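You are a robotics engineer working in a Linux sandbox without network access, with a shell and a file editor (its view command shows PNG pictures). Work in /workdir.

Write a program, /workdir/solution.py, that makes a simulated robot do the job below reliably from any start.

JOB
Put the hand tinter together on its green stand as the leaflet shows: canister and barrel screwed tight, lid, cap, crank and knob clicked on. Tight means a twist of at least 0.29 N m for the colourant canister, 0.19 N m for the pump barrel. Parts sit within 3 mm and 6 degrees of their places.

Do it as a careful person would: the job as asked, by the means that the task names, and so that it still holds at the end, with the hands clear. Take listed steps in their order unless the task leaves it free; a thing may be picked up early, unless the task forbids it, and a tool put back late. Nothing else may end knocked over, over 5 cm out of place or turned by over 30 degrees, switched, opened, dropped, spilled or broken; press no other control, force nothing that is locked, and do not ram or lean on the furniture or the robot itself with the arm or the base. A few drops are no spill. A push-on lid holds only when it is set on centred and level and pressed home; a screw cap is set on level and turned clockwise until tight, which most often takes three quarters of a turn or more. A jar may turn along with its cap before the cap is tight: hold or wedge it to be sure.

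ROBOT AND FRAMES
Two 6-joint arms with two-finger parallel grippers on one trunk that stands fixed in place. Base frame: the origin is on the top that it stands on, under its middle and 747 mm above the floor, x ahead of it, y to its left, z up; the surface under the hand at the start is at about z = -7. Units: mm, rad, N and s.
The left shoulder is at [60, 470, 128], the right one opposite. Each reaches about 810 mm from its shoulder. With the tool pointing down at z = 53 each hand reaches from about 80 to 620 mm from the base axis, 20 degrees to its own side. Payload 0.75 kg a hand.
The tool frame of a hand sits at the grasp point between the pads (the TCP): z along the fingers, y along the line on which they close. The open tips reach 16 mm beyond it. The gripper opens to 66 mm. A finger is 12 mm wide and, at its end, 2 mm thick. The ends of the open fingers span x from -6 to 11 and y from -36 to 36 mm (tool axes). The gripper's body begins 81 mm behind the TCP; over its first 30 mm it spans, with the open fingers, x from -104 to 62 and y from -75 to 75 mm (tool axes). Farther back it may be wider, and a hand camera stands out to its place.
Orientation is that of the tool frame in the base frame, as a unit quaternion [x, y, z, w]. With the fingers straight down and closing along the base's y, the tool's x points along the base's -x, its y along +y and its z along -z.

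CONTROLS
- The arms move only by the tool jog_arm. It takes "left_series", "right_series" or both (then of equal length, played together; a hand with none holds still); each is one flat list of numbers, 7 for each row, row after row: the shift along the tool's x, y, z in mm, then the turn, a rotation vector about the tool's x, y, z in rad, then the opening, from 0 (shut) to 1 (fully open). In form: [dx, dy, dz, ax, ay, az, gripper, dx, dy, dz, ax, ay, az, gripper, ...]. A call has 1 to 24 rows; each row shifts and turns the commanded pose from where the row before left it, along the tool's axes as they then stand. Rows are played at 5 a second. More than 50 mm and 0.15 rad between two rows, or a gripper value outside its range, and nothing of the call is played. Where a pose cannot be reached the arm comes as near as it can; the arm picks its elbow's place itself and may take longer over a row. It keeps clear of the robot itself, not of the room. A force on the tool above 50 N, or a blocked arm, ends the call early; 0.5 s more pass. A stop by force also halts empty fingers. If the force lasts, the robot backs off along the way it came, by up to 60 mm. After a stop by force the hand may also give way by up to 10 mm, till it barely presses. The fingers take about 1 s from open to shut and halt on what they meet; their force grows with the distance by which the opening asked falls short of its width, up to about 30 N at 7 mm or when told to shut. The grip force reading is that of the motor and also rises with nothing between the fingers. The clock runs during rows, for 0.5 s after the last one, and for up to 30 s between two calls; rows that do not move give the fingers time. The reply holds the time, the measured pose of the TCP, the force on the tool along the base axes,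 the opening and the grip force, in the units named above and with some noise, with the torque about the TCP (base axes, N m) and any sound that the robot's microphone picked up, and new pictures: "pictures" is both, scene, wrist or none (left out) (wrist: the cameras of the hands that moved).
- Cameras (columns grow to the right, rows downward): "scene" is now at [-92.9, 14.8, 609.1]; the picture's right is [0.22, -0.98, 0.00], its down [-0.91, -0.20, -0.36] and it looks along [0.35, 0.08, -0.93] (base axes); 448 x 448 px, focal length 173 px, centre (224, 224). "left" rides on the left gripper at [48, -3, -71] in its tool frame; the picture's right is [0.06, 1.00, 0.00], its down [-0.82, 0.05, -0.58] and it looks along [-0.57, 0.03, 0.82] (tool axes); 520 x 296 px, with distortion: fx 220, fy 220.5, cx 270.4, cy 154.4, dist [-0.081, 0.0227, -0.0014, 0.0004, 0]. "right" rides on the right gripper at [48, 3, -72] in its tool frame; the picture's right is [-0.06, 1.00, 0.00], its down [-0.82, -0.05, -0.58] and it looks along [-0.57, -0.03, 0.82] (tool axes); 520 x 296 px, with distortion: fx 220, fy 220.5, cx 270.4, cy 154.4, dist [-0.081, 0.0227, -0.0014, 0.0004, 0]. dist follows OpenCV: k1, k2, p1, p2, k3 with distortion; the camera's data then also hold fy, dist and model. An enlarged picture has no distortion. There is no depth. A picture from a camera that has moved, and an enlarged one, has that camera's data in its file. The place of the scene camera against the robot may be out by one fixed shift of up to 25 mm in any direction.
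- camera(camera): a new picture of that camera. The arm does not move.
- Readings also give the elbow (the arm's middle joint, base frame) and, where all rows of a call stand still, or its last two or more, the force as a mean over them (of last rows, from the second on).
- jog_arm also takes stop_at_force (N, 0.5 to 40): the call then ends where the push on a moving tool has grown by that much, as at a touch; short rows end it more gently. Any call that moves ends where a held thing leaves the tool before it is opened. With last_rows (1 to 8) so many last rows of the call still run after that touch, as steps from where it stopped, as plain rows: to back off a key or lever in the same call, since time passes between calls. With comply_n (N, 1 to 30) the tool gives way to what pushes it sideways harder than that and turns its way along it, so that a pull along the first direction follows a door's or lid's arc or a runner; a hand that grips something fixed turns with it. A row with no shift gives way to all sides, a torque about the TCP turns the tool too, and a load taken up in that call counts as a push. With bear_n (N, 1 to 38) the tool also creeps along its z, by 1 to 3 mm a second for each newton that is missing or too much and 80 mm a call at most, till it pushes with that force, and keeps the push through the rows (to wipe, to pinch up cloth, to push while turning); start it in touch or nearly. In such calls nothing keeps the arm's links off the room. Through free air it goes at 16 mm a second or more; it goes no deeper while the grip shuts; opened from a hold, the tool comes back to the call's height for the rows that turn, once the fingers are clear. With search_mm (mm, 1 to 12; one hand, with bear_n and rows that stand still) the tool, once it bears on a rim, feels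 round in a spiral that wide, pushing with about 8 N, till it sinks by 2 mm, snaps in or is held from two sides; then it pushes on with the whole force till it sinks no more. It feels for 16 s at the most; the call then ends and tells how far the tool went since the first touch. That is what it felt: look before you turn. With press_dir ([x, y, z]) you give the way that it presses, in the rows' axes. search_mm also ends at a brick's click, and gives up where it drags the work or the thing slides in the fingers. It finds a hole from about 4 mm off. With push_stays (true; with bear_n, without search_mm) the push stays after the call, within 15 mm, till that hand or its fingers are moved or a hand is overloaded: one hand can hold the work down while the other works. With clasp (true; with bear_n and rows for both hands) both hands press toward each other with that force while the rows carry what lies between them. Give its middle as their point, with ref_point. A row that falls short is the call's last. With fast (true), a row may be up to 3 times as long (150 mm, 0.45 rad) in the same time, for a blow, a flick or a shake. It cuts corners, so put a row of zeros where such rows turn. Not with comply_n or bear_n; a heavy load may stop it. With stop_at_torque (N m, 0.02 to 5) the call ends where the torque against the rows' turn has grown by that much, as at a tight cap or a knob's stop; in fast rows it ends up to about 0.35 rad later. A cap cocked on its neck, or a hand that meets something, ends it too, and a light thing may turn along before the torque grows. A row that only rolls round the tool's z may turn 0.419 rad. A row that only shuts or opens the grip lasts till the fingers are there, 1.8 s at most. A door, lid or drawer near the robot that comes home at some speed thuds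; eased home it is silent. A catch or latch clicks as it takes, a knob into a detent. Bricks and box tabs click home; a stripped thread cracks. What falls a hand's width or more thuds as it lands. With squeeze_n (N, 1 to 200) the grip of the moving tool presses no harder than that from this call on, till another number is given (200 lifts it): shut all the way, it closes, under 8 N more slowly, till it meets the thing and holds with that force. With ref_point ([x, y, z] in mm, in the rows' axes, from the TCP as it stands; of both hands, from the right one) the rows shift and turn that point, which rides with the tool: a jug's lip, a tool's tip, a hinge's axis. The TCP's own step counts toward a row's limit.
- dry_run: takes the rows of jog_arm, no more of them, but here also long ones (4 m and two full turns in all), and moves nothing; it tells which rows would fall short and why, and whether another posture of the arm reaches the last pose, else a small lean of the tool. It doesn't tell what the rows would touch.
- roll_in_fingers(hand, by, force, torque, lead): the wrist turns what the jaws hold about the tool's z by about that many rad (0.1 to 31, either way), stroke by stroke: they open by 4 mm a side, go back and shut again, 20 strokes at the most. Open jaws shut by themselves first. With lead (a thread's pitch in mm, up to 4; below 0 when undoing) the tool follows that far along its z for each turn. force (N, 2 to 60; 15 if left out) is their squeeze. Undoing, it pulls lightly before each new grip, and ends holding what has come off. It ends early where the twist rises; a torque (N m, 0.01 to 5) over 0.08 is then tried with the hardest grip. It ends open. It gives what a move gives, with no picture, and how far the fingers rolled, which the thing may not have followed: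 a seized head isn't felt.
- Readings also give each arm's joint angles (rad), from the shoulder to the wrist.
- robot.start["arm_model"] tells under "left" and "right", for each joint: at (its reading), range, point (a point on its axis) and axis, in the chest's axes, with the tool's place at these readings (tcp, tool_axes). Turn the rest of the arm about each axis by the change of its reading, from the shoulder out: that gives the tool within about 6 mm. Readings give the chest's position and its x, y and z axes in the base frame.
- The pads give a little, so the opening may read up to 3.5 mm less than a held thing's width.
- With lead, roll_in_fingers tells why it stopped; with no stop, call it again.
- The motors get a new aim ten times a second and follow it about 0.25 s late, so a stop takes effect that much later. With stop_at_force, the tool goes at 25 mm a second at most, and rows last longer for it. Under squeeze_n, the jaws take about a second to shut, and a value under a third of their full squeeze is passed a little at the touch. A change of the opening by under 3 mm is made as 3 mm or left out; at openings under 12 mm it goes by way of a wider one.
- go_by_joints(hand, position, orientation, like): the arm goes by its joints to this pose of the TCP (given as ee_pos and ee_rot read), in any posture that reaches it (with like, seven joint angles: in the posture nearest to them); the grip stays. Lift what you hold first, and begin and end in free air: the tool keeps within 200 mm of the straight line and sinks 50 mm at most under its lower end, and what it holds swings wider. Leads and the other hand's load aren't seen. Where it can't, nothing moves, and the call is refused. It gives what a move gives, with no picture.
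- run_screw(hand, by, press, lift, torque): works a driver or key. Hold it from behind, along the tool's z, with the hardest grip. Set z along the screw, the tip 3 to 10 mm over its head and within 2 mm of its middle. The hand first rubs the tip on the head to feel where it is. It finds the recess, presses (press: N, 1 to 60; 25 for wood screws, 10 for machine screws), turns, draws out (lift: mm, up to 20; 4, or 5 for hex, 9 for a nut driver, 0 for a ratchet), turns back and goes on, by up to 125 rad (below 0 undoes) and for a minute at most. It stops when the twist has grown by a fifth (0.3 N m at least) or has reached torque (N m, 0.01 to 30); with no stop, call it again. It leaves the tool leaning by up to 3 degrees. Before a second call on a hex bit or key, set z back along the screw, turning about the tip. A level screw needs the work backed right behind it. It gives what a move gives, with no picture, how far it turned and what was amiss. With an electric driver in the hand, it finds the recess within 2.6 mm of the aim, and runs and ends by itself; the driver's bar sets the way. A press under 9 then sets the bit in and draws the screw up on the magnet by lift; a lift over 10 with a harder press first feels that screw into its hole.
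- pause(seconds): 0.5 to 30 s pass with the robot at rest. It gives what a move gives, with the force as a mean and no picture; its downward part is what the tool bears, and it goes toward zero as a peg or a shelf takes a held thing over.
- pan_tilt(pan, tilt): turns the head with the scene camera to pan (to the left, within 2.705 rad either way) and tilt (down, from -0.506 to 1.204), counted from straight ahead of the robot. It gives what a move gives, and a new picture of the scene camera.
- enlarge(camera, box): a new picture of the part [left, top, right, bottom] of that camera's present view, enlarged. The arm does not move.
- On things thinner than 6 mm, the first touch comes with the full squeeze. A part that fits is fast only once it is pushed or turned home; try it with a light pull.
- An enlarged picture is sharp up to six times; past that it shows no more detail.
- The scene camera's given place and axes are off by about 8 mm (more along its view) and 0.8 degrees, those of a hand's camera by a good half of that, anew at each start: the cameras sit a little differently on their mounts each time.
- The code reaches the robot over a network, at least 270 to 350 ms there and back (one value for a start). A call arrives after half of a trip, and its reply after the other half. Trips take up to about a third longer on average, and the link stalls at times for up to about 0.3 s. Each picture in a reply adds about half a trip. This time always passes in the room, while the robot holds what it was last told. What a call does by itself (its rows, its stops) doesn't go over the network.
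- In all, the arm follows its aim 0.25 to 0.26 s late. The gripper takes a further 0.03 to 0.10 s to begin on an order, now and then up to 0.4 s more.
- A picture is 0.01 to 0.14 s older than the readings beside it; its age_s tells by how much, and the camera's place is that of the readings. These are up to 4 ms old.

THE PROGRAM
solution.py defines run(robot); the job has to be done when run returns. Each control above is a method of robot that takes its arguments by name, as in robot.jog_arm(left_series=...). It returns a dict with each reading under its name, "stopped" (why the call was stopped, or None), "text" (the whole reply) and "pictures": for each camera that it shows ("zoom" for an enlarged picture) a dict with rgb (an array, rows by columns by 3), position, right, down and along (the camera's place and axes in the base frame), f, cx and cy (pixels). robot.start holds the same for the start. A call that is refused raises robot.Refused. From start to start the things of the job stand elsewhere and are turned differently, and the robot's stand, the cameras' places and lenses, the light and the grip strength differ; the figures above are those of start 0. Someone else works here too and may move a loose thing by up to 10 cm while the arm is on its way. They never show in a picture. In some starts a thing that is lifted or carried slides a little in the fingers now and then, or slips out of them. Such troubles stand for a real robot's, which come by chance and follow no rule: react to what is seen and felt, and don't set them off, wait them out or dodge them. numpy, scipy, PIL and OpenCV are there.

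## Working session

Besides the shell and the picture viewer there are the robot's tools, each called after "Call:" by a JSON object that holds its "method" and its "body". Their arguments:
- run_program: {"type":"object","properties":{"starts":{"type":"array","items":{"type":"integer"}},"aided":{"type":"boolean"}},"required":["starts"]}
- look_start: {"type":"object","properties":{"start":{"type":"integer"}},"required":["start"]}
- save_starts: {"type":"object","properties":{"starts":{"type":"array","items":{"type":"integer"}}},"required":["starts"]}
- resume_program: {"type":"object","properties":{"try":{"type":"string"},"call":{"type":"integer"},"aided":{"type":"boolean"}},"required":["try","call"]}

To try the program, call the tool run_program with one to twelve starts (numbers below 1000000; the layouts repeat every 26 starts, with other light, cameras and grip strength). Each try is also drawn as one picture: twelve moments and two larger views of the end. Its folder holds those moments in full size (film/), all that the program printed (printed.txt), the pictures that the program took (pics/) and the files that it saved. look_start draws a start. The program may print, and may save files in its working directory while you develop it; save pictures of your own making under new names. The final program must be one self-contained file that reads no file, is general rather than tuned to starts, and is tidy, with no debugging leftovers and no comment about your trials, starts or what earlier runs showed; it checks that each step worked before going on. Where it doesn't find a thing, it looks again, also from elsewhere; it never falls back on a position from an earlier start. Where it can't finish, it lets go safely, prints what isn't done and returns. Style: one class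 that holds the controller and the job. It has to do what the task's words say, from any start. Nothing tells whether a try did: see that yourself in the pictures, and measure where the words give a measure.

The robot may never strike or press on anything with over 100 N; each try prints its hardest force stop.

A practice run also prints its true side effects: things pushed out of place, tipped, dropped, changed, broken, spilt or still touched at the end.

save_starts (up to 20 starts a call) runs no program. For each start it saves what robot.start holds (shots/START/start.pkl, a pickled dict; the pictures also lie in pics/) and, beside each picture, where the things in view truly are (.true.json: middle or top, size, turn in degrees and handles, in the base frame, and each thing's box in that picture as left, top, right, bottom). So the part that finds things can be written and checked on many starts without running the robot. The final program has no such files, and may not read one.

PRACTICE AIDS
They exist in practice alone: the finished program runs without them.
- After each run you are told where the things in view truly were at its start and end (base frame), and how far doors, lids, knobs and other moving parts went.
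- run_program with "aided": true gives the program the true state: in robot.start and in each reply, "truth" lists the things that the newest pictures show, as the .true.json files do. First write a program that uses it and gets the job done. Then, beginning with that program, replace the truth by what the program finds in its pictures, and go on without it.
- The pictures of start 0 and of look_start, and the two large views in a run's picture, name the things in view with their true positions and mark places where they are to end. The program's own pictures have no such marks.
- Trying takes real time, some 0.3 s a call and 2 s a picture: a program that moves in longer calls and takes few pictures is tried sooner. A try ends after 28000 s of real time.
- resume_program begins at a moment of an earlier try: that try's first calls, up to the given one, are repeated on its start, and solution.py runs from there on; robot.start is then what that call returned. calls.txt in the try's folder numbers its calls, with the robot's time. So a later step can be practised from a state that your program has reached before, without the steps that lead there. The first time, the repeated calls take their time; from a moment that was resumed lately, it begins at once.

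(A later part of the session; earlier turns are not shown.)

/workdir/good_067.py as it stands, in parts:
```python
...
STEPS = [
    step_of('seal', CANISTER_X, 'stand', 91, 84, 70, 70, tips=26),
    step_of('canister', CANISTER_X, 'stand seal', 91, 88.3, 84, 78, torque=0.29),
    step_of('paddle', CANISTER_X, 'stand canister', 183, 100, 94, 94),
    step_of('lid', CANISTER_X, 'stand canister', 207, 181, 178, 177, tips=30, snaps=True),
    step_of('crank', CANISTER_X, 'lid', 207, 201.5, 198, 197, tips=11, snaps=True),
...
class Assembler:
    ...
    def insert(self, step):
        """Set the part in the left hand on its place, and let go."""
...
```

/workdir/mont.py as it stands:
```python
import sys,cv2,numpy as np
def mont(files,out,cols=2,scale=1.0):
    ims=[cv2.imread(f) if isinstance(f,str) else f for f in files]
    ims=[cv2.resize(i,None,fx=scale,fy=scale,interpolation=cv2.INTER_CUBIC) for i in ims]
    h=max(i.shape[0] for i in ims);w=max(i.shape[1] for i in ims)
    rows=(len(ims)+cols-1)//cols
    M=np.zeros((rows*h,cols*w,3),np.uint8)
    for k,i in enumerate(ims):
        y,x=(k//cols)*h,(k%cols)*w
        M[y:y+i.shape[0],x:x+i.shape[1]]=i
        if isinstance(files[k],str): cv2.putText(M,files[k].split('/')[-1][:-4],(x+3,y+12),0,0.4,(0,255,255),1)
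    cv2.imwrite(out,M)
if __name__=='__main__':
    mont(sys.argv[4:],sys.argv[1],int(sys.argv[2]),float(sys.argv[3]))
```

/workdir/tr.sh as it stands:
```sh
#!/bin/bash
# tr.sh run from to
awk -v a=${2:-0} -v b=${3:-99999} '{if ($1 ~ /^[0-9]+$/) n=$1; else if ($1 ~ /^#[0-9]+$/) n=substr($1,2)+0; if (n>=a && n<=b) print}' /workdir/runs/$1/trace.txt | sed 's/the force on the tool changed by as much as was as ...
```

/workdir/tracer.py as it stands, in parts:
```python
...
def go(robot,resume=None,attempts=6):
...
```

Call:
{"method": "run_program", "body": {"starts": [5012,5013,5014,5015,5016,5017,5018,5019,5020,5021,5022,5023]}}

```text
start 5012: the program ran to its end; ended at 1610 s after 861 calls; force stops 0; side effects: none; picture: runs/067_start5012/film.png
truly, at the start (base frame, mm): canister seal middle [463.0, 104.0, 3.0], turned 176.0 degrees; stirring paddle middle [343.0, -22.0, 60.0], turned -96.0 degrees; pump plunger middle [337.0, -86.0, 56.0], turned -96.0 degrees; dose collar middle [339.0, 86.0, 6.0], turned 106.0 degrees; colourant canister middle [306.0, 279.0, 27.0], turned 122.0 degrees; canister lid middle [153.0, 161.0, 8.0], turned -118.0 degrees; stirring crank middle [189.0, 287.0, 8.0], turned 105.0 degrees; pump barrel middle [234.0, -116.0, 16.0], turned -7.0 degrees; barrel cap middle [160.0, 86.0, 8.0], turned 94.0 degrees; plunger knob middle [68.0, -80.0, 12.0], turned 136.0 degrees; leaflet middle [642.0, 233.0, 132.0], turned -90.0 degrees; teal t-shirt middle [320.0, -417.0, 31.0], its own corners (two of the hem, then the upper outer ends) [[241.0, -414.0, 1.0], [314.0, -412.0, 1.0], [359.0, -520.0, 0.0], [274.0, -335.0, 0.0]], the middle of its top edge [401.0, -448.0, 4.0], 20% lying open
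truly, at the end (base frame, mm): canister seal middle [264.0, 183.0, 73.0], turned -158.0 degrees; stirring paddle middle [264.0, 182.0, 151.0], turned -96.0 degrees; pump plunger middle [256.0, 98.0, 150.0], turned -56.0 degrees; dose collar middle [255.0, 98.0, 183.0], turned 179.0 degrees; colourant canister middle [264.0, 183.0, 130.0], turned 49.0 degrees; canister lid middle [264.0, 183.0, 185.0], turned -127.0 degrees; stirring crank middle [263.0, 167.0, 210.0], turned -96.0 degrees; pump barrel middle [255.0, 98.0, 117.0], turned 43.0 degrees; barrel cap middle [255.0, 98.0, 167.0], turned 88.0 degrees; plunger knob middle [256.0, 98.0, 207.0], turned 175.0 degrees; teal t-shirt middle [320.0, -417.0, 31.0], its own corners (two of the hem, then the upper outer ends) [[241.0, -414.0, 1.0], [314.0, -412.0, 1.0], [359.0, -520.0, 0.0], [274.0, -335.0, 0.0]], the middle of its top edge [401.0, -448.0, 4.0], 20% lying open; leaflet middle [533.0, -650.0, 132.0], turned -96.0 degrees
While fitting the barrel: it slipped out of the fingers

start 5013: the program ran to its end; ended at 1233 s after 746 calls; force stops 0; side effects: none; picture: runs/067_start5013/film.png
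truly, at the start (base frame, mm): canister seal middle [274.0, -5.0, 0.0], turned 85.0 degrees; stirring paddle middle [372.0, 14.0, 57.0], turned -87.0 degrees; pump plunger middle [376.0, -51.0, 53.0], turned -87.0 degrees; dose collar middle [217.0, -40.0, 3.0], turned 160.0 degrees; colourant canister middle [187.0, 288.0, 24.0], turned 163.0 degrees; canister lid middle [148.0, 153.0, 5.0], turned 19.0 degrees; stirring crank middle [186.0, 404.0, 5.0], turned 108.0 degrees; pump barrel middle [307.0, 48.0, 13.0], turned -168.0 degrees; barrel cap middle [429.0, 54.0, 5.0], turned -152.0 degrees; plunger knob middle [264.0, -134.0, 9.0], turned -67.0 degrees; leaflet middle [588.0, 200.0, 129.0], turned -83.0 degrees; teal t-shirt middle [414.0, -380.0, 28.0], its own corners (two of the hem, then the upper outer ends) [[335.0, -389.0, -2.0], [407.0, -376.0, -2.0], [469.0, -475.0, -3.0], [354.0, -307.0, -3.0]], the middle of its top edge [499.0, -397.0, 1.0], 20% lying open
truly, at the end (base frame, mm): stirring paddle middle [260.0, 202.0, 148.0], turned -86.0 degrees; pump plunger middle [266.0, 117.0, 147.0], turned 4.0 degrees; dose collar middle [266.0, 117.0, 179.0], turned 149.0 degrees; colourant canister middle [260.0, 203.0, 127.0], turned -165.0 degrees; canister lid middle [260.0, 203.0, 182.0], turned 68.0 degrees; stirring crank middle [262.0, 187.0, 207.0], turned -85.0 degrees; pump barrel middle [265.0, 118.0, 114.0], turned -101.0 degrees; barrel cap middle [265.0, 118.0, 164.0], turned -177.0 degrees; plunger knob middle [266.0, 117.0, 203.0], turned -19.0 degrees; teal t-shirt middle [414.0, -380.0, 28.0], its own corners (two of the hem, then the upper outer ends) [[335.0, -389.0, -2.0], [407.0, -376.0, -2.0], [469.0, -475.0, -3.0], [354.0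, -307.0, -3.0]], the middle of its top edge [499.0, -397.0, 1.0], 20% lying open

start 5014: the program ran to its end; ended at 1438 s after 859 calls; force stops 0; side effects: none; picture: runs/067_start5014/film.png
truly, at the start (base frame, mm): canister seal middle [451.0, 327.0, -1.0], turned 65.0 degrees; stirring paddle middle [350.0, -36.0, 55.0], turned -95.0 degrees; pump valve middle [279.0, -159.0, 7.0], turned 21.0 degrees; pump plunger middle [344.0, -100.0, 52.0], turned -95.0 degrees; dose collar middle [204.0, -99.0, 2.0], turned -120.0 degrees; colourant canister middle [417.0, 65.0, 23.0], turned -35.0 degrees; canister lid middle [422.0, 193.0, 3.0], turned 49.0 degrees; stirring crank middle [166.0, 273.0, 4.0], turned 130.0 degrees; pump barrel middle [416.0, -125.0, 12.0], turned 126.0 degrees; barrel cap middle [338.0, 270.0, 3.0], turned 32.0 degrees; plunger knob middle [118.0, 131.0, 8.0], turned 16.0 degrees; leaflet middle [647.0, 76.0, 128.0], turned -94.0 degrees
truly, at the end (base frame, mm): canister seal middle [266.0, 168.0, 69.0], turned 54.0 degrees; stirring paddle middle [266.0, 166.0, 146.0], turned -98.0 degrees; pump valve middle [259.0, 82.0, 78.0], turned 93.0 degrees; pump plunger middle [259.0, 82.0, 146.0], turned -64.0 degrees; dose collar middle [259.0, 83.0, 178.0], turned -108.0 degrees; colourant canister middle [266.0, 167.0, 125.0], turned 34.0 degrees; canister lid middle [266.0, 167.0, 181.0], turned 15.0 degrees; stirring crank middle [265.0, 151.0, 205.0], turned -95.0 degrees; pump barrel middle [259.0, 82.0, 113.0], turned -149.0 degrees; barrel cap middle [259.0, 82.0, 163.0], turned 42.0 degrees; plunger knob middle [259.0, 82.0, 202.0], turned 57.0 degrees; teal t-shirt middle [335.0, -431.0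, 27.0], its own corners (two of the hem, then the upper outer ends) [[255.0, -430.0, -4.0], [328.0, -427.0, -4.0], [376.0, -534.0, -4.0], [286.0, -350.0, -4.0]], the middle of its top edge [416.0, -461.0, 0.0], 20% lying open; leaflet middle [552.0, -660.0, 128.0], turned -95.0 degrees

start 5015: the program ran to its end; ended at 1438 s after 823 calls; force stops 0; side effects: none; picture: runs/067_start5015/film.png
truly, at the start (base frame, mm): canister seal middle [308.0, 414.0, -4.0], turned 113.0 degrees; stirring paddle middle [349.0, -3.0, 53.0], turned -89.0 degrees; pump plunger middle [350.0, -68.0, 49.0], turned -89.0 degrees; dose collar middle [301.0, -187.0, -1.0], turned 60.0 degrees; colourant canister middle [412.0, 259.0, 20.0], turned -64.0 degrees; canister lid middle [208.0, 345.0, 1.0], turned -95.0 degrees; stirring crank middle [126.0, 183.0, 1.0], turned -5.0 degrees; pump barrel middle [307.0, -76.0, 9.0], turned 90.0 degrees; barrel cap middle [123.0, 95.0, 1.0], turned 170.0 degrees; plunger knob middle [225.0, -9.0, 5.0], turned -110.0 degrees; teal t-shirt middle [373.0, -398.0, 24.0], its own corners (two of the hem, then the upper outer ends) [[294.0, -404.0, -6.0], [366.0, -394.0, -7.0], [423.0, -496.0, -7.0], [317.0, -322.0, -7.0]], the middle of its top edge [457.0, -420.0, -3.0], 20% lying open; leaflet middle [612.0, -604.0, 125.0], turned -89.0 degrees
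truly, at the end (base frame, mm): canister seal middle [246.0, 190.0, 66.0], turned 110.0 degrees; stirring paddle middle [246.0, 190.0, 144.0], turned -86.0 degrees; pump plunger middle [247.0, 105.0, 143.0], turned 0.0 degrees; dose collar middle [247.0, 105.0, 175.0], turned 151.0 degrees; colourant canister middle [246.0, 190.0, 123.0], turned 97.0 degrees; canister lid middle [246.0, 190.0, 178.0], turned -63.0 degrees; stirring crank middle [246.0, 175.0, 203.0], turned -89.0 degrees; pump barrel middle [247.0, 105.0, 110.0], turned 46.0 degrees; barrel cap middle [247.0, 105.0, 160.0], turned -175.0 degrees; plunger knob middle [247.0, 105.0, 199.0], turned -124.0 degrees; teal t-shirt middle [373.0, -398.0, 24.0], its own corners (two of the hem, then the upper outer ends) [[294.0, -404.0, -6.0], [366.0, -394.0, -7.0], [423.0, -496.0, -7.0], [317.0, -322.0, -7.0]], the middle of its top edge [457.0, -420.0, -3.0], 20% lying open; leaflet middle [612.0, -604.0, 125.0], turned -89.0 degrees

start 5016: the program ran to its end; ended at 1862 s after 982 calls; force stops 0; side effects: none; picture: runs/067_start5016/film.png
truly, at the start (base frame, mm): canister seal middle [122.0, 345.0, 1.0], turned -26.0 degrees; stirring paddle middle [278.0, 27.0, 57.0], turned -80.0 degrees; pump valve middle [225.0, 43.0, 9.0], turned -57.0 degrees; pump plunger middle [290.0, -37.0, 54.0], turned -80.0 degrees; dose collar middle [119.0, -177.0, 4.0], turned 143.0 degrees; colourant canister middle [-20.0, 191.0, 25.0], turned 6.0 degrees; canister lid middle [243.0, 441.0, 5.0], turned -55.0 degrees; stirring crank middle [305.0, 238.0, 5.0], turned 24.0 degrees; pump barrel middle [344.0, -161.0, 13.0], turned -133.0 degrees; barrel cap middle [61.0, 62.0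, 5.0], turned -93.0 degrees; plunger knob middle [284.0, 138.0, 10.0], turned -103.0 degrees; teal t-shirt middle [364.0, -360.0, 28.0], its own corners (two of the hem, then the upper outer ends) [[287.0, -378.0, -2.0], [357.0, -357.0, -2.0], [430.0, -448.0, -2.0], [297.0, -294.0, -2.0]], the middle of its top edge [451.0, -368.0, 1.0], 20% lying open; leaflet middle [633.0, -526.0, 129.0], turned -80.0 degrees; leaflet middle [475.0, 313.0, 129.0], turned -70.0 degrees
truly, at the end (base frame, mm): stirring paddle middle [146.0, 201.0, 148.0], turned -80.0 degrees; pump valve middle [161.0, 118.0, 80.0], turned -151.0 degrees; pump plunger middle [161.0, 118.0, 148.0], turned -95.0 degrees; dose collar middle [161.0, 118.0, 180.0], turned 62.0 degrees; colourant canister middle [146.0, 201.0, 127.0], turned 82.0 degrees; canister lid middle [146.0, 201.0, 182.0], turned -58.0 degrees; stirring crank middle [148.0, 186.0, 207.0], turned -82.0 degrees; pump barrel middle [161.0, 118.0, 114.0], turned 47.0 degrees; barrel cap middle [161.0, 118.0, 164.0], turned 144.0 degrees; plunger knob middle [161.0, 118.0, 204.0], turned -109.0 degrees; teal t-shirt middle [364.0, -360.0, 28.0], its own corners (two of the hem, then the upper outer ends) [[287.0, -378.0, -2.0], [357.0, -357.0, -2.0], [430.0, -448.0, -2.0], [297.0, -294.0, -2.0]], the middle of its top edge [451.0, -368.0, 1.0], 20% lying open; leaflet middle [475.0, 313.0, 129.0], turned -70.0 degrees

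start 5017: the program ran to its end; ended at 1525 s after 880 calls; force stops 0; side effects: none; picture: runs/067_start5017/film.png
truly, at the start (base frame, mm): canister seal middle [428.0, 474.0, -6.0], turned 115.0 degrees; stirring paddle middle [324.0, 79.0, 51.0], turned -82.0 degrees; pump valve middle [16.0, 175.0, 2.0], turned -37.0 degrees; pump plunger middle [333.0, 14.0, 47.0], turned -82.0 degrees; dose collar middle [33.0, 88.0, -3.0], turned -68.0 degrees; colourant canister middle [242.0, 407.0, 18.0], turned 69.0 degrees; canister lid middle [92.0, 156.0, -1.0], turned -95.0 degrees; stirring crank middle [351.0, 167.0, -1.0], turned -134.0 degrees; pump barrel middle [174.0, -42.0, 8.0], turned 128.0 degrees; barrel cap middle [184.0, 72.0, -1.0], turned 47.0 degrees; plunger knob middle [422.0, 44.0, 3.0], turned 3.0 degrees; teal t-shirt middle [399.0, -310.0, 22.0], its own corners (two of the hem, then the upper outer ends) [[322.0, -326.0, -8.0], [392.0, -307.0, -8.0], [462.0, -400.0, -9.0], [334.0, -242.0, -9.0]], the middle of its top edge [485.0, -320.0, -5.0], 20% lying open; leaflet middle [663.0, -483.0, 123.0], turned -82.0 degrees
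truly, at the end (base frame, mm): canister seal middle [197.0, 257.0, 64.0], turned 112.0 degrees; stirring paddle middle [196.0, 257.0, 142.0], turned -80.0 degrees; pump plunger middle [209.0, 173.0, 142.0], turned -103.0 degrees; dose collar middle [209.0, 172.0, 174.0], turned -119.0 degrees; colourant canister middle [196.0, 257.0, 121.0], turned 36.0 degrees; canister lid middle [196.0, 257.0, 176.0], turned -102.0 degrees; stirring crank middle [198.0, 241.0, 201.0], turned -84.0 degrees; pump barrel middle [209.0, 173.0, 108.0], turned -171.0 degrees; barrel cap middle [209.0, 173.0, 158.0], turned 113.0 degrees; plunger knob middle [209.0, 172.0, 198.0], turned 41.0 degrees; teal t-shirt middle [399.0, -310.0, 22.0], its own corners (two of the hem, then the upper outer ends) [[322.0, -326.0, -8.0], [392.0, -307.0, -8.0], [462.0, -400.0, -9.0], [334.0, -242.0, -9.0]], the middle of its top edge [485.0, -320.0, -5.0], 20% lying open

start 5018: the program ran to its end; ended at 1452 s after 833 calls; force stops 0; side effects: none; picture: runs/067_start5018/film.png
truly, at the start (base frame, mm): canister seal middle [108.0, 219.0, -3.0], turned 175.0 degrees; stirring paddle middle [330.0, 59.0, 53.0], turned -94.0 degrees; pump valve middle [259.0, 96.0, 5.0], turned 145.0 degrees; pump plunger middle [326.0, -6.0, 50.0], turned -94.0 degrees; dose collar middle [431.0, 124.0, 0.0], turned -102.0 degrees; colourant canister middle [74.0, 133.0, 21.0], turned 30.0 degrees; canister lid middle [403.0, 389.0, 1.0], turned -79.0 degrees; stirring crank middle [167.0, 374.0, 1.0], turned -126.0 degrees; pump barrel middle [218.0, -85.0, 10.0], turned -91.0 degrees; barrel cap middle [145.0, 1.0, 1.0], turned 88.0 degrees; plunger knob middle [315.0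, 148.0, 6.0], turned 84.0 degrees; leaflet middle [544.0, -561.0, 125.0], turned -94.0 degrees; teal t-shirt middle [323.0, -337.0, 24.0], its own corners (two of the hem, then the upper outer ends) [[244.0, -337.0, -6.0], [316.0, -333.0, -6.0], [366.0, -439.0, -6.0], [273.0, -257.0, -6.0]], the middle of its top edge [405.0, -365.0, -3.0], 20% lying open; leaflet middle [600.0, 272.0, 125.0], turned -95.0 degrees
truly, at the end (base frame, mm): stirring paddle middle [243.0, 259.0, 144.0], turned -95.0 degrees; pump valve middle [237.0, 175.0, 76.0], turned 157.0 degrees; pump plunger middle [237.0, 175.0, 144.0], turned -127.0 degrees; dose collar middle [237.0, 175.0, 176.0], turned -121.0 degrees; colourant canister middle [243.0, 260.0, 123.0], turned 36.0 degrees; canister lid middle [243.0, 260.0, 178.0], turned -95.0 degrees; stirring crank middle [242.0, 244.0, 203.0], turned -94.0 degrees; pump barrel middle [237.0, 175.0, 110.0], turned 113.0 degrees; barrel cap middle [237.0, 175.0, 160.0], turned 145.0 degrees; plunger knob middle [237.0, 175.0, 200.0], turned 96.0 degrees; teal t-shirt middle [323.0, -337.0, 24.0], its own corners (two of the hem, then the upper outer ends) [[244.0, -337.0, -6.0], [316.0, -333.0, -6.0], [366.0, -439.0, -6.0], [273.0, -257.0, -6.0]], the middle of its top edge [405.0, -365.0, -3.0], 20% lying open; leaflet middle [544.0, -561.0, 125.0], turned -94.0 degrees

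start 5019: the program ran to its end; ended at 1949 s after 1103 calls; force stops 0; side effects: none; picture: runs/067_start5019/film.png
truly, at the start (base frame, mm): canister seal middle [215.0, -12.0, -1.0], turned -115.0 degrees; stirring paddle middle [278.0, -32.0, 55.0], turned -92.0 degrees; pump valve middle [213.0, -148.0, 7.0], turned -30.0 degrees; pump plunger middle [276.0, -97.0, 52.0], turned -92.0 degrees; dose collar middle [87.0, -14.0, 2.0], turned -140.0 degrees; colourant canister middle [29.0, 147.0, 23.0], turned 32.0 degrees; canister lid middle [317.0, 224.0, 3.0], turned -56.0 degrees; stirring crank middle [284.0, 418.0, 4.0], turned -166.0 degrees; pump barrel middle [201.0, -214.0, 12.0], turned -28.0 degrees; barrel cap middle [4.0, -204.0, 3.0], turned -88.0 degrees; plunger knob middle [240.0, 260.0, 8.0], turned 140.0 degrees; leaflet middle [566.0, 14.0, 128.0], turned -92.0 degrees; teal t-shirt middle [282.0, -428.0, 27.0], its own corners (two of the hem, then the upper outer ends) [[203.0, -430.0, -4.0], [275.0, -423.0, -4.0], [327.0, -528.0, -4.0], [230.0, -349.0, -4.0]], the middle of its top edge [365.0, -453.0, 0.0], 20% lying open
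truly, at the end (base frame, mm): stirring paddle middle [185.0, 167.0, 146.0], turned -92.0 degrees; pump plunger middle [182.0, 82.0, 146.0], turned 16.0 degrees; dose collar middle [182.0, 81.0, 178.0], turned -109.0 degrees; colourant canister middle [185.0, 167.0, 125.0], turned 81.0 degrees; canister lid middle [185.0, 167.0, 181.0], turned -58.0 degrees; stirring crank middle [185.0, 151.0, 205.0], turned -92.0 degrees; pump barrel middle [182.0, 82.0, 113.0], turned -18.0 degrees; barrel cap middle [182.0, 82.0, 163.0], turned -105.0 degrees; plunger knob middle [183.0, 81.0, 202.0], turned 171.0 degrees; teal t-shirt middle [282.0, -428.0, 27.0], its own corners (two of the hem, then the upper outer ends) [[203.0, -430.0, -4.0], [275.0, -423.0, -4.0], [327.0, -528.0, -4.0], [230.0, -349.0, -4.0]], the middle of its top edge [365.0, -453.0, 0.0], 20% lying open; leaflet middle [510.0, -646.0, 128.0], turned -92.0 degrees
While fitting the canister: it does not get tight
While fitting the plunger: the fingers met something

start 5020: the program ran to its end; ended at 1671 s after 964 calls; force stops 0; side effects: none; picture: runs/067_start5020/film.png
truly, at the start (base frame, mm): canister seal middle [50.0, 167.0, -1.0], turned -43.0 degrees; stirring paddle middle [311.0, -15.0, 56.0], turned -85.0 degrees; pump valve middle [311.0, 130.0, 7.0], turned -164.0 degrees; pump plunger middle [316.0, -80.0, 52.0], turned -85.0 degrees; dose collar middle [209.0, -8.0, 2.0], turned 0.0 degrees; colourant canister middle [389.0, 286.0, 23.0], turned 170.0 degrees; canister lid middle [93.0, 336.0, 4.0], turned 68.0 degrees; stirring crank middle [206.0, 360.0, 4.0], turned -82.0 degrees; pump barrel middle [410.0, -138.0, 12.0], turned 117.0 degrees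; barrel cap middle [264.0, 286.0, 4.0], turned 163.0 degrees; plunger knob middle [133.0, 15.0, 8.0], turned 133.0 degrees; leaflet middle [596.0, 115.0, 128.0], turned -87.0 degrees
truly, at the end (base frame, mm): stirring paddle middle [195.0, 170.0, 147.0], turned -85.0 degrees; pump plunger middle [202.0, 86.0, 146.0], turned 10.0 degrees; dose collar middle [202.0, 86.0, 178.0], turned -12.0 degrees; colourant canister middle [195.0, 171.0, 126.0], turned 177.0 degrees; canister lid middle [195.0, 171.0, 181.0], turned 27.0 degrees; stirring crank middle [196.0, 155.0, 206.0], turned -87.0 degrees; pump barrel middle [202.0, 86.0, 113.0], turned -135.0 degrees; barrel cap middle [202.0, 86.0, 163.0], turned 171.0 degrees; plunger knob middle [202.0, 86.0, 202.0], turned 116.0 degrees; teal t-shirt middle [362.0, -408.0, 27.0], its own corners (two of the hem, then the upper outer ends) [[283.0, -419.0, -3.0], [354.0, -404.0, -3.0], [419.0, -502.0, -4.0], [301.0, -336.0, -4.0]], the middle of its top edge [447.0, -423.0, 0.0], 20% lying open

start 5021: the program ran to its end; ended at 2498 s after 1456 calls; force stops 0; side effects: none; picture: runs/067_start5021/film.png
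truly, at the start (base frame, mm): canister seal middle [360.0, 109.0, 0.0], turned -55.0 degrees; stirring paddle middle [327.0, -46.0, 56.0], turned -93.0 degrees; pump plunger middle [324.0, -111.0, 53.0], turned -93.0 degrees; dose collar middle [68.0, 46.0, 3.0], turned 13.0 degrees; colourant canister middle [204.0, 269.0, 24.0], turned -118.0 degrees; canister lid middle [376.0, 211.0, 4.0], turned -134.0 degrees; stirring crank middle [93.0, 152.0, 5.0], turned 17.0 degrees; pump barrel middle [43.0, -146.0, 13.0], turned -52.0 degrees; barrel cap middle [407.0, -24.0, 4.0], turned 159.0 degrees; plunger knob middle [411.0, -151.0, 9.0], turned -59.0 degrees; leaflet middle [593.0, 105.0, 128.0], turned -81.0 degrees; teal t-shirt middle [327.0, -442.0, 28.0], its own corners (two of the hem, then the upper outer ends) [[248.0, -443.0, -3.0], [320.0, -437.0, -3.0], [372.0, -542.0, -3.0], [276.0, -363.0, -3.0]], the middle of its top edge [410.0, -468.0, 1.0], 20% lying open
truly, at the end (base frame, mm): canister seal middle [235.0, 154.0, 70.0], turned -85.0 degrees; stirring paddle middle [236.0, 153.0, 147.0], turned -89.0 degrees; pump plunger middle [232.0, 68.0, 147.0], turned 43.0 degrees; dose collar middle [232.0, 68.0, 179.0], turned 43.0 degrees; colourant canister middle [236.0, 154.0, 126.0], turned -139.0 degrees; canister lid middle [236.0, 154.0, 181.0], turned -134.0 degrees; stirring crank middle [235.0, 138.0, 206.0], turned -92.0 degrees; pump barrel middle [232.0, 69.0, 113.0], turned -69.0 degrees; barrel cap middle [232.0, 69.0, 164.0], turned -90.0 degrees; plunger knob middle [232.0, 68.0, 203.0], turned 45.0 degrees; teal t-shirt middle [327.0, -442.0, 28.0], its own corners (two of the hem, then the upper outer ends) [[248.0, -443.0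, -3.0], [320.0, -437.0, -3.0], [372.0, -542.0, -3.0], [276.0, -363.0, -3.0]], the middle of its top edge [410.0, -468.0, 1.0], 20% lying open; leaflet middle [553.0, -661.0, 128.0], turned -93.0 degrees
While fitting the plunger: it is not home
While fitting the plunger: it slipped out of the fingers
While fitting the plunger: the fingers met something
While fitting the plunger: it does not lie well between the fingers
While fitting the plunger: it is not home

start 5022: the program ran to its end; ended at 1609 s after 952 calls; force stops 0; side effects: none; picture: runs/067_start5022/film.png
truly, at the start (base frame, mm): canister seal middle [16.0, 180.0, -1.0], turned 164.0 degrees; stirring paddle middle [300.0, 12.0, 56.0], turned -76.0 degrees; pump valve middle [279.0, 130.0, 7.0], turned 98.0 degrees; pump plunger middle [315.0, -51.0, 52.0], turned -76.0 degrees; dose collar middle [81.0, 157.0, 2.0], turned -14.0 degrees; colourant canister middle [233.0, 297.0, 23.0], turned 21.0 degrees; canister lid middle [308.0, 210.0, 4.0], turned 30.0 degrees; stirring crank middle [226.0, 392.0, 4.0], turned -62.0 degrees; pump barrel middle [104.0, -248.0, 12.0], turned 127.0 degrees; barrel cap middle [400.0, 43.0, 4.0], turned 92.0 degrees; plunger knob middle [409.0, -59.0, 8.0], turned 167.0 degrees; leaflet middle [552.0, 177.0, 128.0], turned -75.0 degrees; teal t-shirt middle [412.0, -368.0, 27.0], its own corners (two of the hem, then the upper outer ends) [[336.0, -391.0, -3.0], [404.0, -365.0, -3.0], [483.0, -451.0, -4.0], [340.0, -306.0, -4.0]], the middle of its top edge [498.0, -369.0, 0.0], 20% lying open
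truly, at the end (base frame, mm): stirring paddle middle [156.0, 177.0, 147.0], turned -77.0 degrees; pump valve middle [176.0, 95.0, 78.0], turned 81.0 degrees; pump plunger middle [176.0, 95.0, 146.0], turned -14.0 degrees; dose collar middle [176.0, 95.0, 178.0], turned -150.0 degrees; colourant canister middle [156.0, 178.0, 126.0], turned 28.0 degrees; canister lid middle [156.0, 178.0, 181.0], turned 28.0 degrees; stirring crank middle [159.0, 162.0, 206.0], turned -77.0 degrees; pump barrel middle [176.0, 95.0, 113.0], turned -106.0 degrees; barrel cap middle [176.0, 95.0, 163.0], turned 90.0 degrees; plunger knob middle [177.0, 95.0, 202.0], turned -166.0 degrees; teal t-shirt middle [412.0, -368.0, 27.0], its own corners (two of the hem, then the upper outer ends) [[336.0, -391.0, -3.0], [404.0, -365.0, -3.0], [483.0, -451.0, -4.0], [340.0, -306.0, -4.0]], the middle of its top edge [498.0, -369.0, 0.0], 20% lying open

start 5023: the program ran to its end; ended at 1597 s after 941 calls; force stops 0; side effects: none; picture: runs/067_start5023/film.png
truly, at the start (base frame, mm): canister seal middle [146.0, 361.0, 1.0], turned -84.0 degrees; stirring paddle middle [312.0, 16.0, 57.0], turned -76.0 degrees; pump plunger middle [328.0, -47.0, 54.0], turned -76.0 degrees; dose collar middle [424.0, -175.0, 4.0], turned 46.0 degrees; colourant canister middle [275.0, 460.0, 25.0], turned 55.0 degrees; canister lid middle [315.0, 144.0, 5.0], turned -112.0 degrees; stirring crank middle [290.0, 334.0, 6.0], turned -105.0 degrees; pump barrel middle [441.0, 24.0, 14.0], turned -118.0 degrees; barrel cap middle [19.0, 163.0, 5.0], turned -19.0 degrees; plunger knob middle [223.0, -12.0, 10.0], turned 92.0 degrees; leaflet middle [523.0, 342.0, 129.0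], turned -80.0 degrees; teal t-shirt middle [427.0, -363.0, 29.0], its own corners (two of the hem, then the upper outer ends) [[351.0, -387.0, -2.0], [419.0, -361.0, -2.0], [499.0, -446.0, -2.0], [355.0, -302.0, -2.0]], the middle of its top edge [514.0, -364.0, 2.0], 20% lying open
truly, at the end (base frame, mm): stirring paddle middle [167.0, 180.0, 148.0], turned -75.0 degrees; pump plunger middle [188.0, 98.0, 148.0], turned -32.0 degrees; dose collar middle [188.0, 98.0, 180.0], turned 15.0 degrees; colourant canister middle [167.0, 181.0, 127.0], turned 24.0 degrees; canister lid middle [167.0, 181.0, 182.0], turned -158.0 degrees; stirring crank middle [171.0, 166.0, 207.0], turned -75.0 degrees; pump barrel middle [188.0, 98.0, 114.0], turned 0.0 degrees; barrel cap middle [188.0, 98.0, 164.0], turned 12.0 degrees; plunger knob middle [188.0, 98.0, 204.0], turned 76.0 degrees; teal t-shirt middle [427.0, -363.0, 29.0], its own corners (two of the hem, then the upper outer ends) [[351.0, -387.0, -2.0], [419.0, -361.0, -2.0], [499.0, -446.0, -2.0], [355.0, -302.0, -2.0]], the middle of its top edge [514.0, -364.0, 2.0], 20% lying open; leaflet middle [523.0, 342.0, 129.0], turned -80.0 degrees
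```

```bash
cd /workdir; for s in 5019 5021; do ls runs/067_start$s/pics | grep zoom.png | sed 's/_zoom.png//' | sort -n | tr '\n' ' '; echo; echo; done; ./tr.sh 062_start5011 105 262 | cut -c1-170
```

```text
008 009 010 011 012 013 017 021 028 032 035 040 043 047 053 058 064 068 072 076 080 082 092 097 111 131 138 151 165 224 254 259 273 321 328 332 344 371 375 387 408 412 425 440 450 454 469 488 492 504 524 656 661 665 678 682 696 765 840 871 881 886 910 921 925 936 955 959 971 994 1013 1017 1028 1047 1051 1065 1091 1097 1101 1117 1144 1159 1162 

008 009 010 011 012 013 017 021 028 032 037 040 044 047 053 057 061 065 068 070 073 077 079 089 094 107 129 136 140 144 158 176 219 225 229 242 286 292 296 309 334 353 358 372 389 393 407 441 461 465 478 491 496 507 511 526 546 550 562 585 696 701 705 717 736 810 826 829 834 840 872 875 882 887 893 897 911 915 921 934 938 943 947 958 974 980 984 996 1075 1138 1157 1159 1164 1168 1192 1199 1204 1210 1221 1239 1247 1255 1288 1293 1297 1310 1335 1354 1358 1373 1411 1419 1423 1436 1455 1459 1472 1487 1511 1515 1518 1521 

 112 t262 settle 5 [-2.7 1.3 -4.8] [-0.1 0.5 -5.1]
 117 t268 base s0.87 sh0.29 [-0. 0.6 0.4]
 117 t268 inspect True r0.89 s0.85 sh1.00 [-0.1 0.1 1.1] [-0. -0.1 1.8] T [-2. -5.] yaw143 tilt0 foot71
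 121 t274 base s0.79 sh0.45 [-0.6 0.8 0.5]
 121 t274 inspect True r0.93 s0.87 sh0.82 [0.2 0.4 0.3] [-0.4 -0.9 1.9] T [-2. -4.] yaw143 tilt0 foot71
 121 t274 STEP canister 328s
 125 t279 look canister r1.16 moved [0.2 1.8 0. ] tilt 90 sunk -0.4
 129 t282 look canister r0.77 moved [0.2 0.7 0.3] tilt 90 sunk -0.2
 138 t296 take left score 4.2 slant 30 site 78 w 55.0 [421.4 177.5 34.2]
 143 t308 load r1.10 sh1.00 [-0. 0.6 0.9] [ 0.2 -0.3 0.5]
 143 t308 base s0.65 sh0.59 [0.2 0.1 0.2]
 150 t317 settle 4 [ 0.6 0.2 -5.2] [-0.1 0.2 -5.2]
 156 t325 lower 6 [-39.6 1.2 84.1] ok F [-4.7, 3.5, 11.5]
 160 t329 base s0.75 sh0.68 [0. 0.2 0. ]
 160 t329 inspect True r1.04 s0.63 sh1.00 [-0.3 -0.6 0.9] [-0.3 -0.1 -0.1] T [-3. -5.] yaw-119 tilt0 foot85
 215 t452 screw sum 22.8 n9 0.7/0.09 0.7/0.08 0.7/0.05 0.5/0.08
canister: it does not get tight
 216 t454 STEP canister 566s
 217 t454 base s0.84 sh0.33 [-0.4 0.1 -0.6]
 217 t454 inspect True r0.95 s0.58 sh1.00 [ 0.4 0.3 -4.8] [-0.2 -0.1 -0.4] T [-3. -5.] yaw17 tilt0 foot79
 220 t460 base s0.75 sh0.47 [-0.1 -0.4 -0.4]
 220 t460 inspect True r0.90 s0.59 sh1.00 [-0.4 -0.7 -5.7] [-0.7 0.3 0.9] T [-3. -5.] yaw17 tilt0 foot79
 #229 the torque grew by the amount asked F [1.8, -3.8, -2.3] Tz -0.44 w 54.7 
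 #234 the torque grew by the amount asked F [0.3, 0.0, 0.9] Tz -0.57 w 54.5 
 #240 the torque grew by the amount asked F [0.9, -0.6, 0.7] Tz -0.54 w 54.5 
 248 t503 screw sum 1.4 n4 0.9/-0.44 0.1/-0.57 0.0/-0.54 0.4/0.70
 249 t503 base s0.87 sh0.36 [-0.1 0.2 -0.5]
 249 t503 inspect True r0.97 s0.60 sh1.00 [0.5 0.2 0.9] [-0.2 -0.2 0.9] T [-3. -5.] yaw-17 tilt0 foot79
 249 t503 STEP paddle 627s
 254 t511 look paddle r1.09 moved [0.7 0.4 0. ] tilt 0 sunk 4.0
```

```bash
cd /workdir && P=runs/067_start5021/pics && python3 mont.py /tmp/m.png 4 0.62 $(for n in 980 984 996 1075 1138 1157 1159 1164 1168 1192 1199 1204 1210 1221 1239 1247 1255 1288 705 717 736 810 826 829 834 840 872 875 882 887 893 897 911 915 921 934 938 943 947 958 974; do echo $n; done | sort -n | head -24 | sed "s#.*#$P/&_zoom.png#"); python3 mont.py /tmp/m2.png 4 0.62 $(for n in 980 984 996 1075 1138 1157 1159 1164 1168 1192 1199 1204 1210 1221 1239 1247 1255 1288 1293 1310; do echo $P/${n}_zoom.png; done)
```

```text
(no output)
```

View /tmp/m.png

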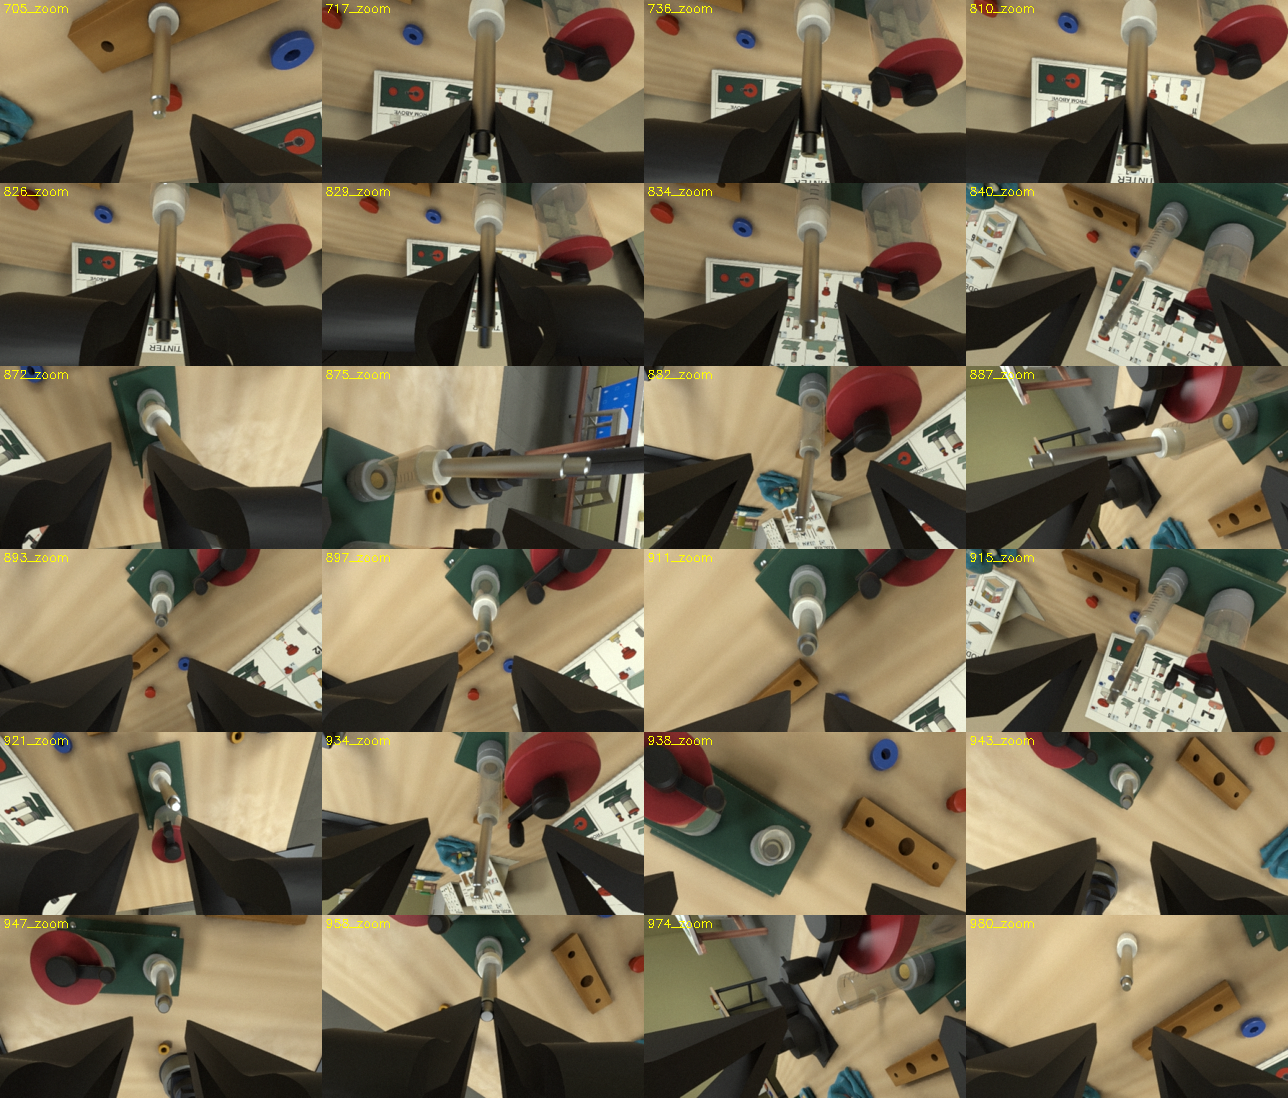

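View /tmp/m2.png

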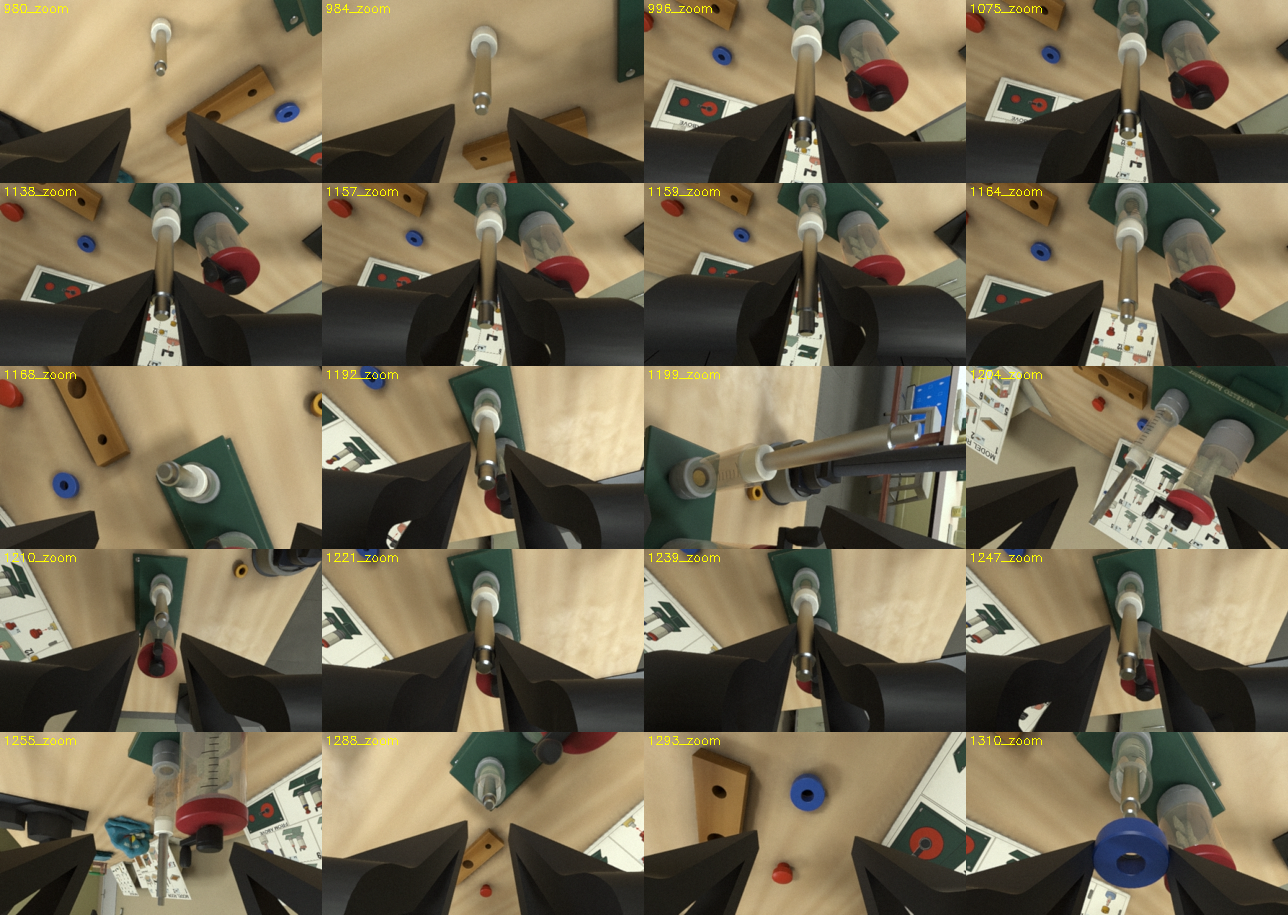

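```bash
cd /workdir; cmp solution.py good_067.py && echo same; for r in runs/05[0179]* runs/060* runs/066*; do awk -v r=$(basename $r) '/STEP/{s=$4; if(s=="plunger"){n++; if(!a)a=$1}; if(s=="cap"&&!b)b=$1} /drive/ && s=="plunger"{d++; l=$4" "$NF} END{print r, "attempts",n, "drives",d, "calls",b-a, l}' $r/trace.txt; done | awk '$7>55' ; cat > solution.py <<'E'
import sys; sys.path.insert(0,'/workdir')
import tracer,sol
def run(robot):
    del sol.STEPS[8:]
    tracer.go(robot,attempts=8)
E
```

```text
same
050_start57 attempts 1 drives 6 calls 116 95.8 24:172/26
050_start60 attempts 3 drives 19 calls 325 98.8 24:184/28
050_start61 attempts 2 drives 1 calls 78 99.4 12:183/14
050_start62 attempts 1 drives 2 calls 64 97.7 12:191/13
050_start64 attempts 2 drives 1 calls 92 99.7 18:186/19
050_start90 attempts 1 drives 3 calls 73 100.1 12:186/13
051_start88 attempts 2 drives 7 calls 177 97.5 30:184/34
057_start107 attempts 1 drives 4 calls 85 98.0 15:179/15
057_start112 attempts 1 drives 3 calls 68 105.3 36:184/37
059_start118 attempts 1 drives 7 calls 129 97.9 27:186/27
059_start121 attempts 1 drives 1 calls 85 158.6 24:228/20
060_start130 attempts 1 drives 1 calls 64 96.5 12:187/14
060_start132 attempts 1 drives 5 calls 100 98.2 9:192/11
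060_start133 attempts 1 drives 1 calls 80 162.1 24:233/21
060_start135 attempts 2 drives 1 calls 62 98.6 9:190/10
060_start136 attempts 1 drives 1 calls 84 90.5 27:169/26
```

Call:
{"method": "run_program", "body": {"starts": [5021], "aided": true}}

```text
start 5021: the program ran to its end; ended at 5082 s after 1906 calls; force stops 0; side effects: tinter crank on the floor; picture: runs/068_start5021/film.png
truly, at the start (base frame, mm): canister seal middle [360.0, 109.0, 0.0], turned -55.0 degrees; stirring paddle middle [327.0, -46.0, 56.0], turned -93.0 degrees; pump plunger middle [324.0, -111.0, 53.0], turned -93.0 degrees; dose collar middle [68.0, 46.0, 3.0], turned 13.0 degrees; colourant canister middle [204.0, 269.0, 24.0], turned -118.0 degrees; canister lid middle [376.0, 211.0, 4.0], turned -134.0 degrees; stirring crank middle [93.0, 152.0, 5.0], turned 17.0 degrees; pump barrel middle [43.0, -146.0, 13.0], turned -52.0 degrees; barrel cap middle [407.0, -24.0, 4.0], turned 159.0 degrees; plunger knob middle [411.0, -151.0, 9.0], turned -59.0 degrees; leaflet middle [593.0, 105.0, 128.0], turned -81.0 degrees; teal t-shirt middle [327.0, -442.0, 28.0], its own corners (two of the hem, then the upper outer ends) [[248.0, -443.0, -3.0], [320.0, -437.0, -3.0], [372.0, -542.0, -3.0], [276.0, -363.0, -3.0]], the middle of its top edge [410.0, -468.0, 1.0], 20% lying open
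truly, at the end (base frame, mm): canister seal middle [235.0, 153.0, 70.0], turned -96.0 degrees; stirring paddle middle [235.0, 154.0, 147.0], turned -94.0 degrees; pump plunger middle [324.0, -111.0, 53.0], turned -93.0 degrees; dose collar middle [68.0, 46.0, 3.0], turned 13.0 degrees; colourant canister middle [236.0, 154.0, 126.0], turned 87.0 degrees; canister lid middle [236.0, 154.0, 181.0], turned -166.0 degrees; pump barrel middle [43.0, -146.0, 13.0], turned -52.0 degrees; barrel cap middle [407.0, -24.0, 4.0], turned 159.0 degrees; plunger knob middle [411.0, -151.0, 9.0], turned -59.0 degrees; teal t-shirt middle [327.0, -442.0, 28.0], its own corners (two of the hem, then the upper outer ends) [[248.0, -443.0, -3.0], [320.0, -437.0, -3.0], [372.0, -542.0, -3.0], [276.0, -363.0, -3.0]], the middle of its top edge [410.0, -468.0, 1.0], 20% lying open; leaflet middle [553.0, -661.0, 128.0], turned -93.0 degrees
todo 4
```

```bash
cd /workdir; cp solution.py dev_wrapper_068.py; cp good_067.py solution.py; cmp sol.py good_067.py; grep -E '^[a-zA-Z]' runs/068_start5021/trace.txt | head -80; cat tr.sh; cat wrapper.py; cat dev_wrapper_068.py
```

```text
While fitting the seal: it slipped out of the fingers
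While fitting the crank: it slipped out of the fingers
While fitting the crank: no hand can get at it
While fitting the crank: it is not to be seen
While fitting the crank: no hand can get at it
While fitting the crank: it is not to be seen
While fitting the crank: it is not to be seen
While fitting the crank: it is not to be seen
While fitting the crank: no hand can get at it
Giving up: fitting the crank failed. Not done: crank, valve, barrel, plunger, lining up the crank.
#!/bin/bash
# tr.sh run from to
awk -v a=${2:-0} -v b=${3:-99999} '{if ($1 ~ /^[0-9]+$/) n=$1; else if ($1 ~ /^#[0-9]+$/) n=substr($1,2)+0; if (n>=a && n<=b) print}' /workdir/runs/$1/trace.txt | sed 's/the force on the tool changed by as much as was asked/FS/; s/the left tool went since the first touch/went/; s/  */ /g'| cut -c1-190
import sys; sys.path.insert(0,'/workdir')
import tracer
def run(robot): tracer.go(robot)
import sys; sys.path.insert(0,'/workdir')
import tracer,sol
def run(robot):
    del sol.STEPS[8:]
    tracer.go(robot,attempts=8)
```

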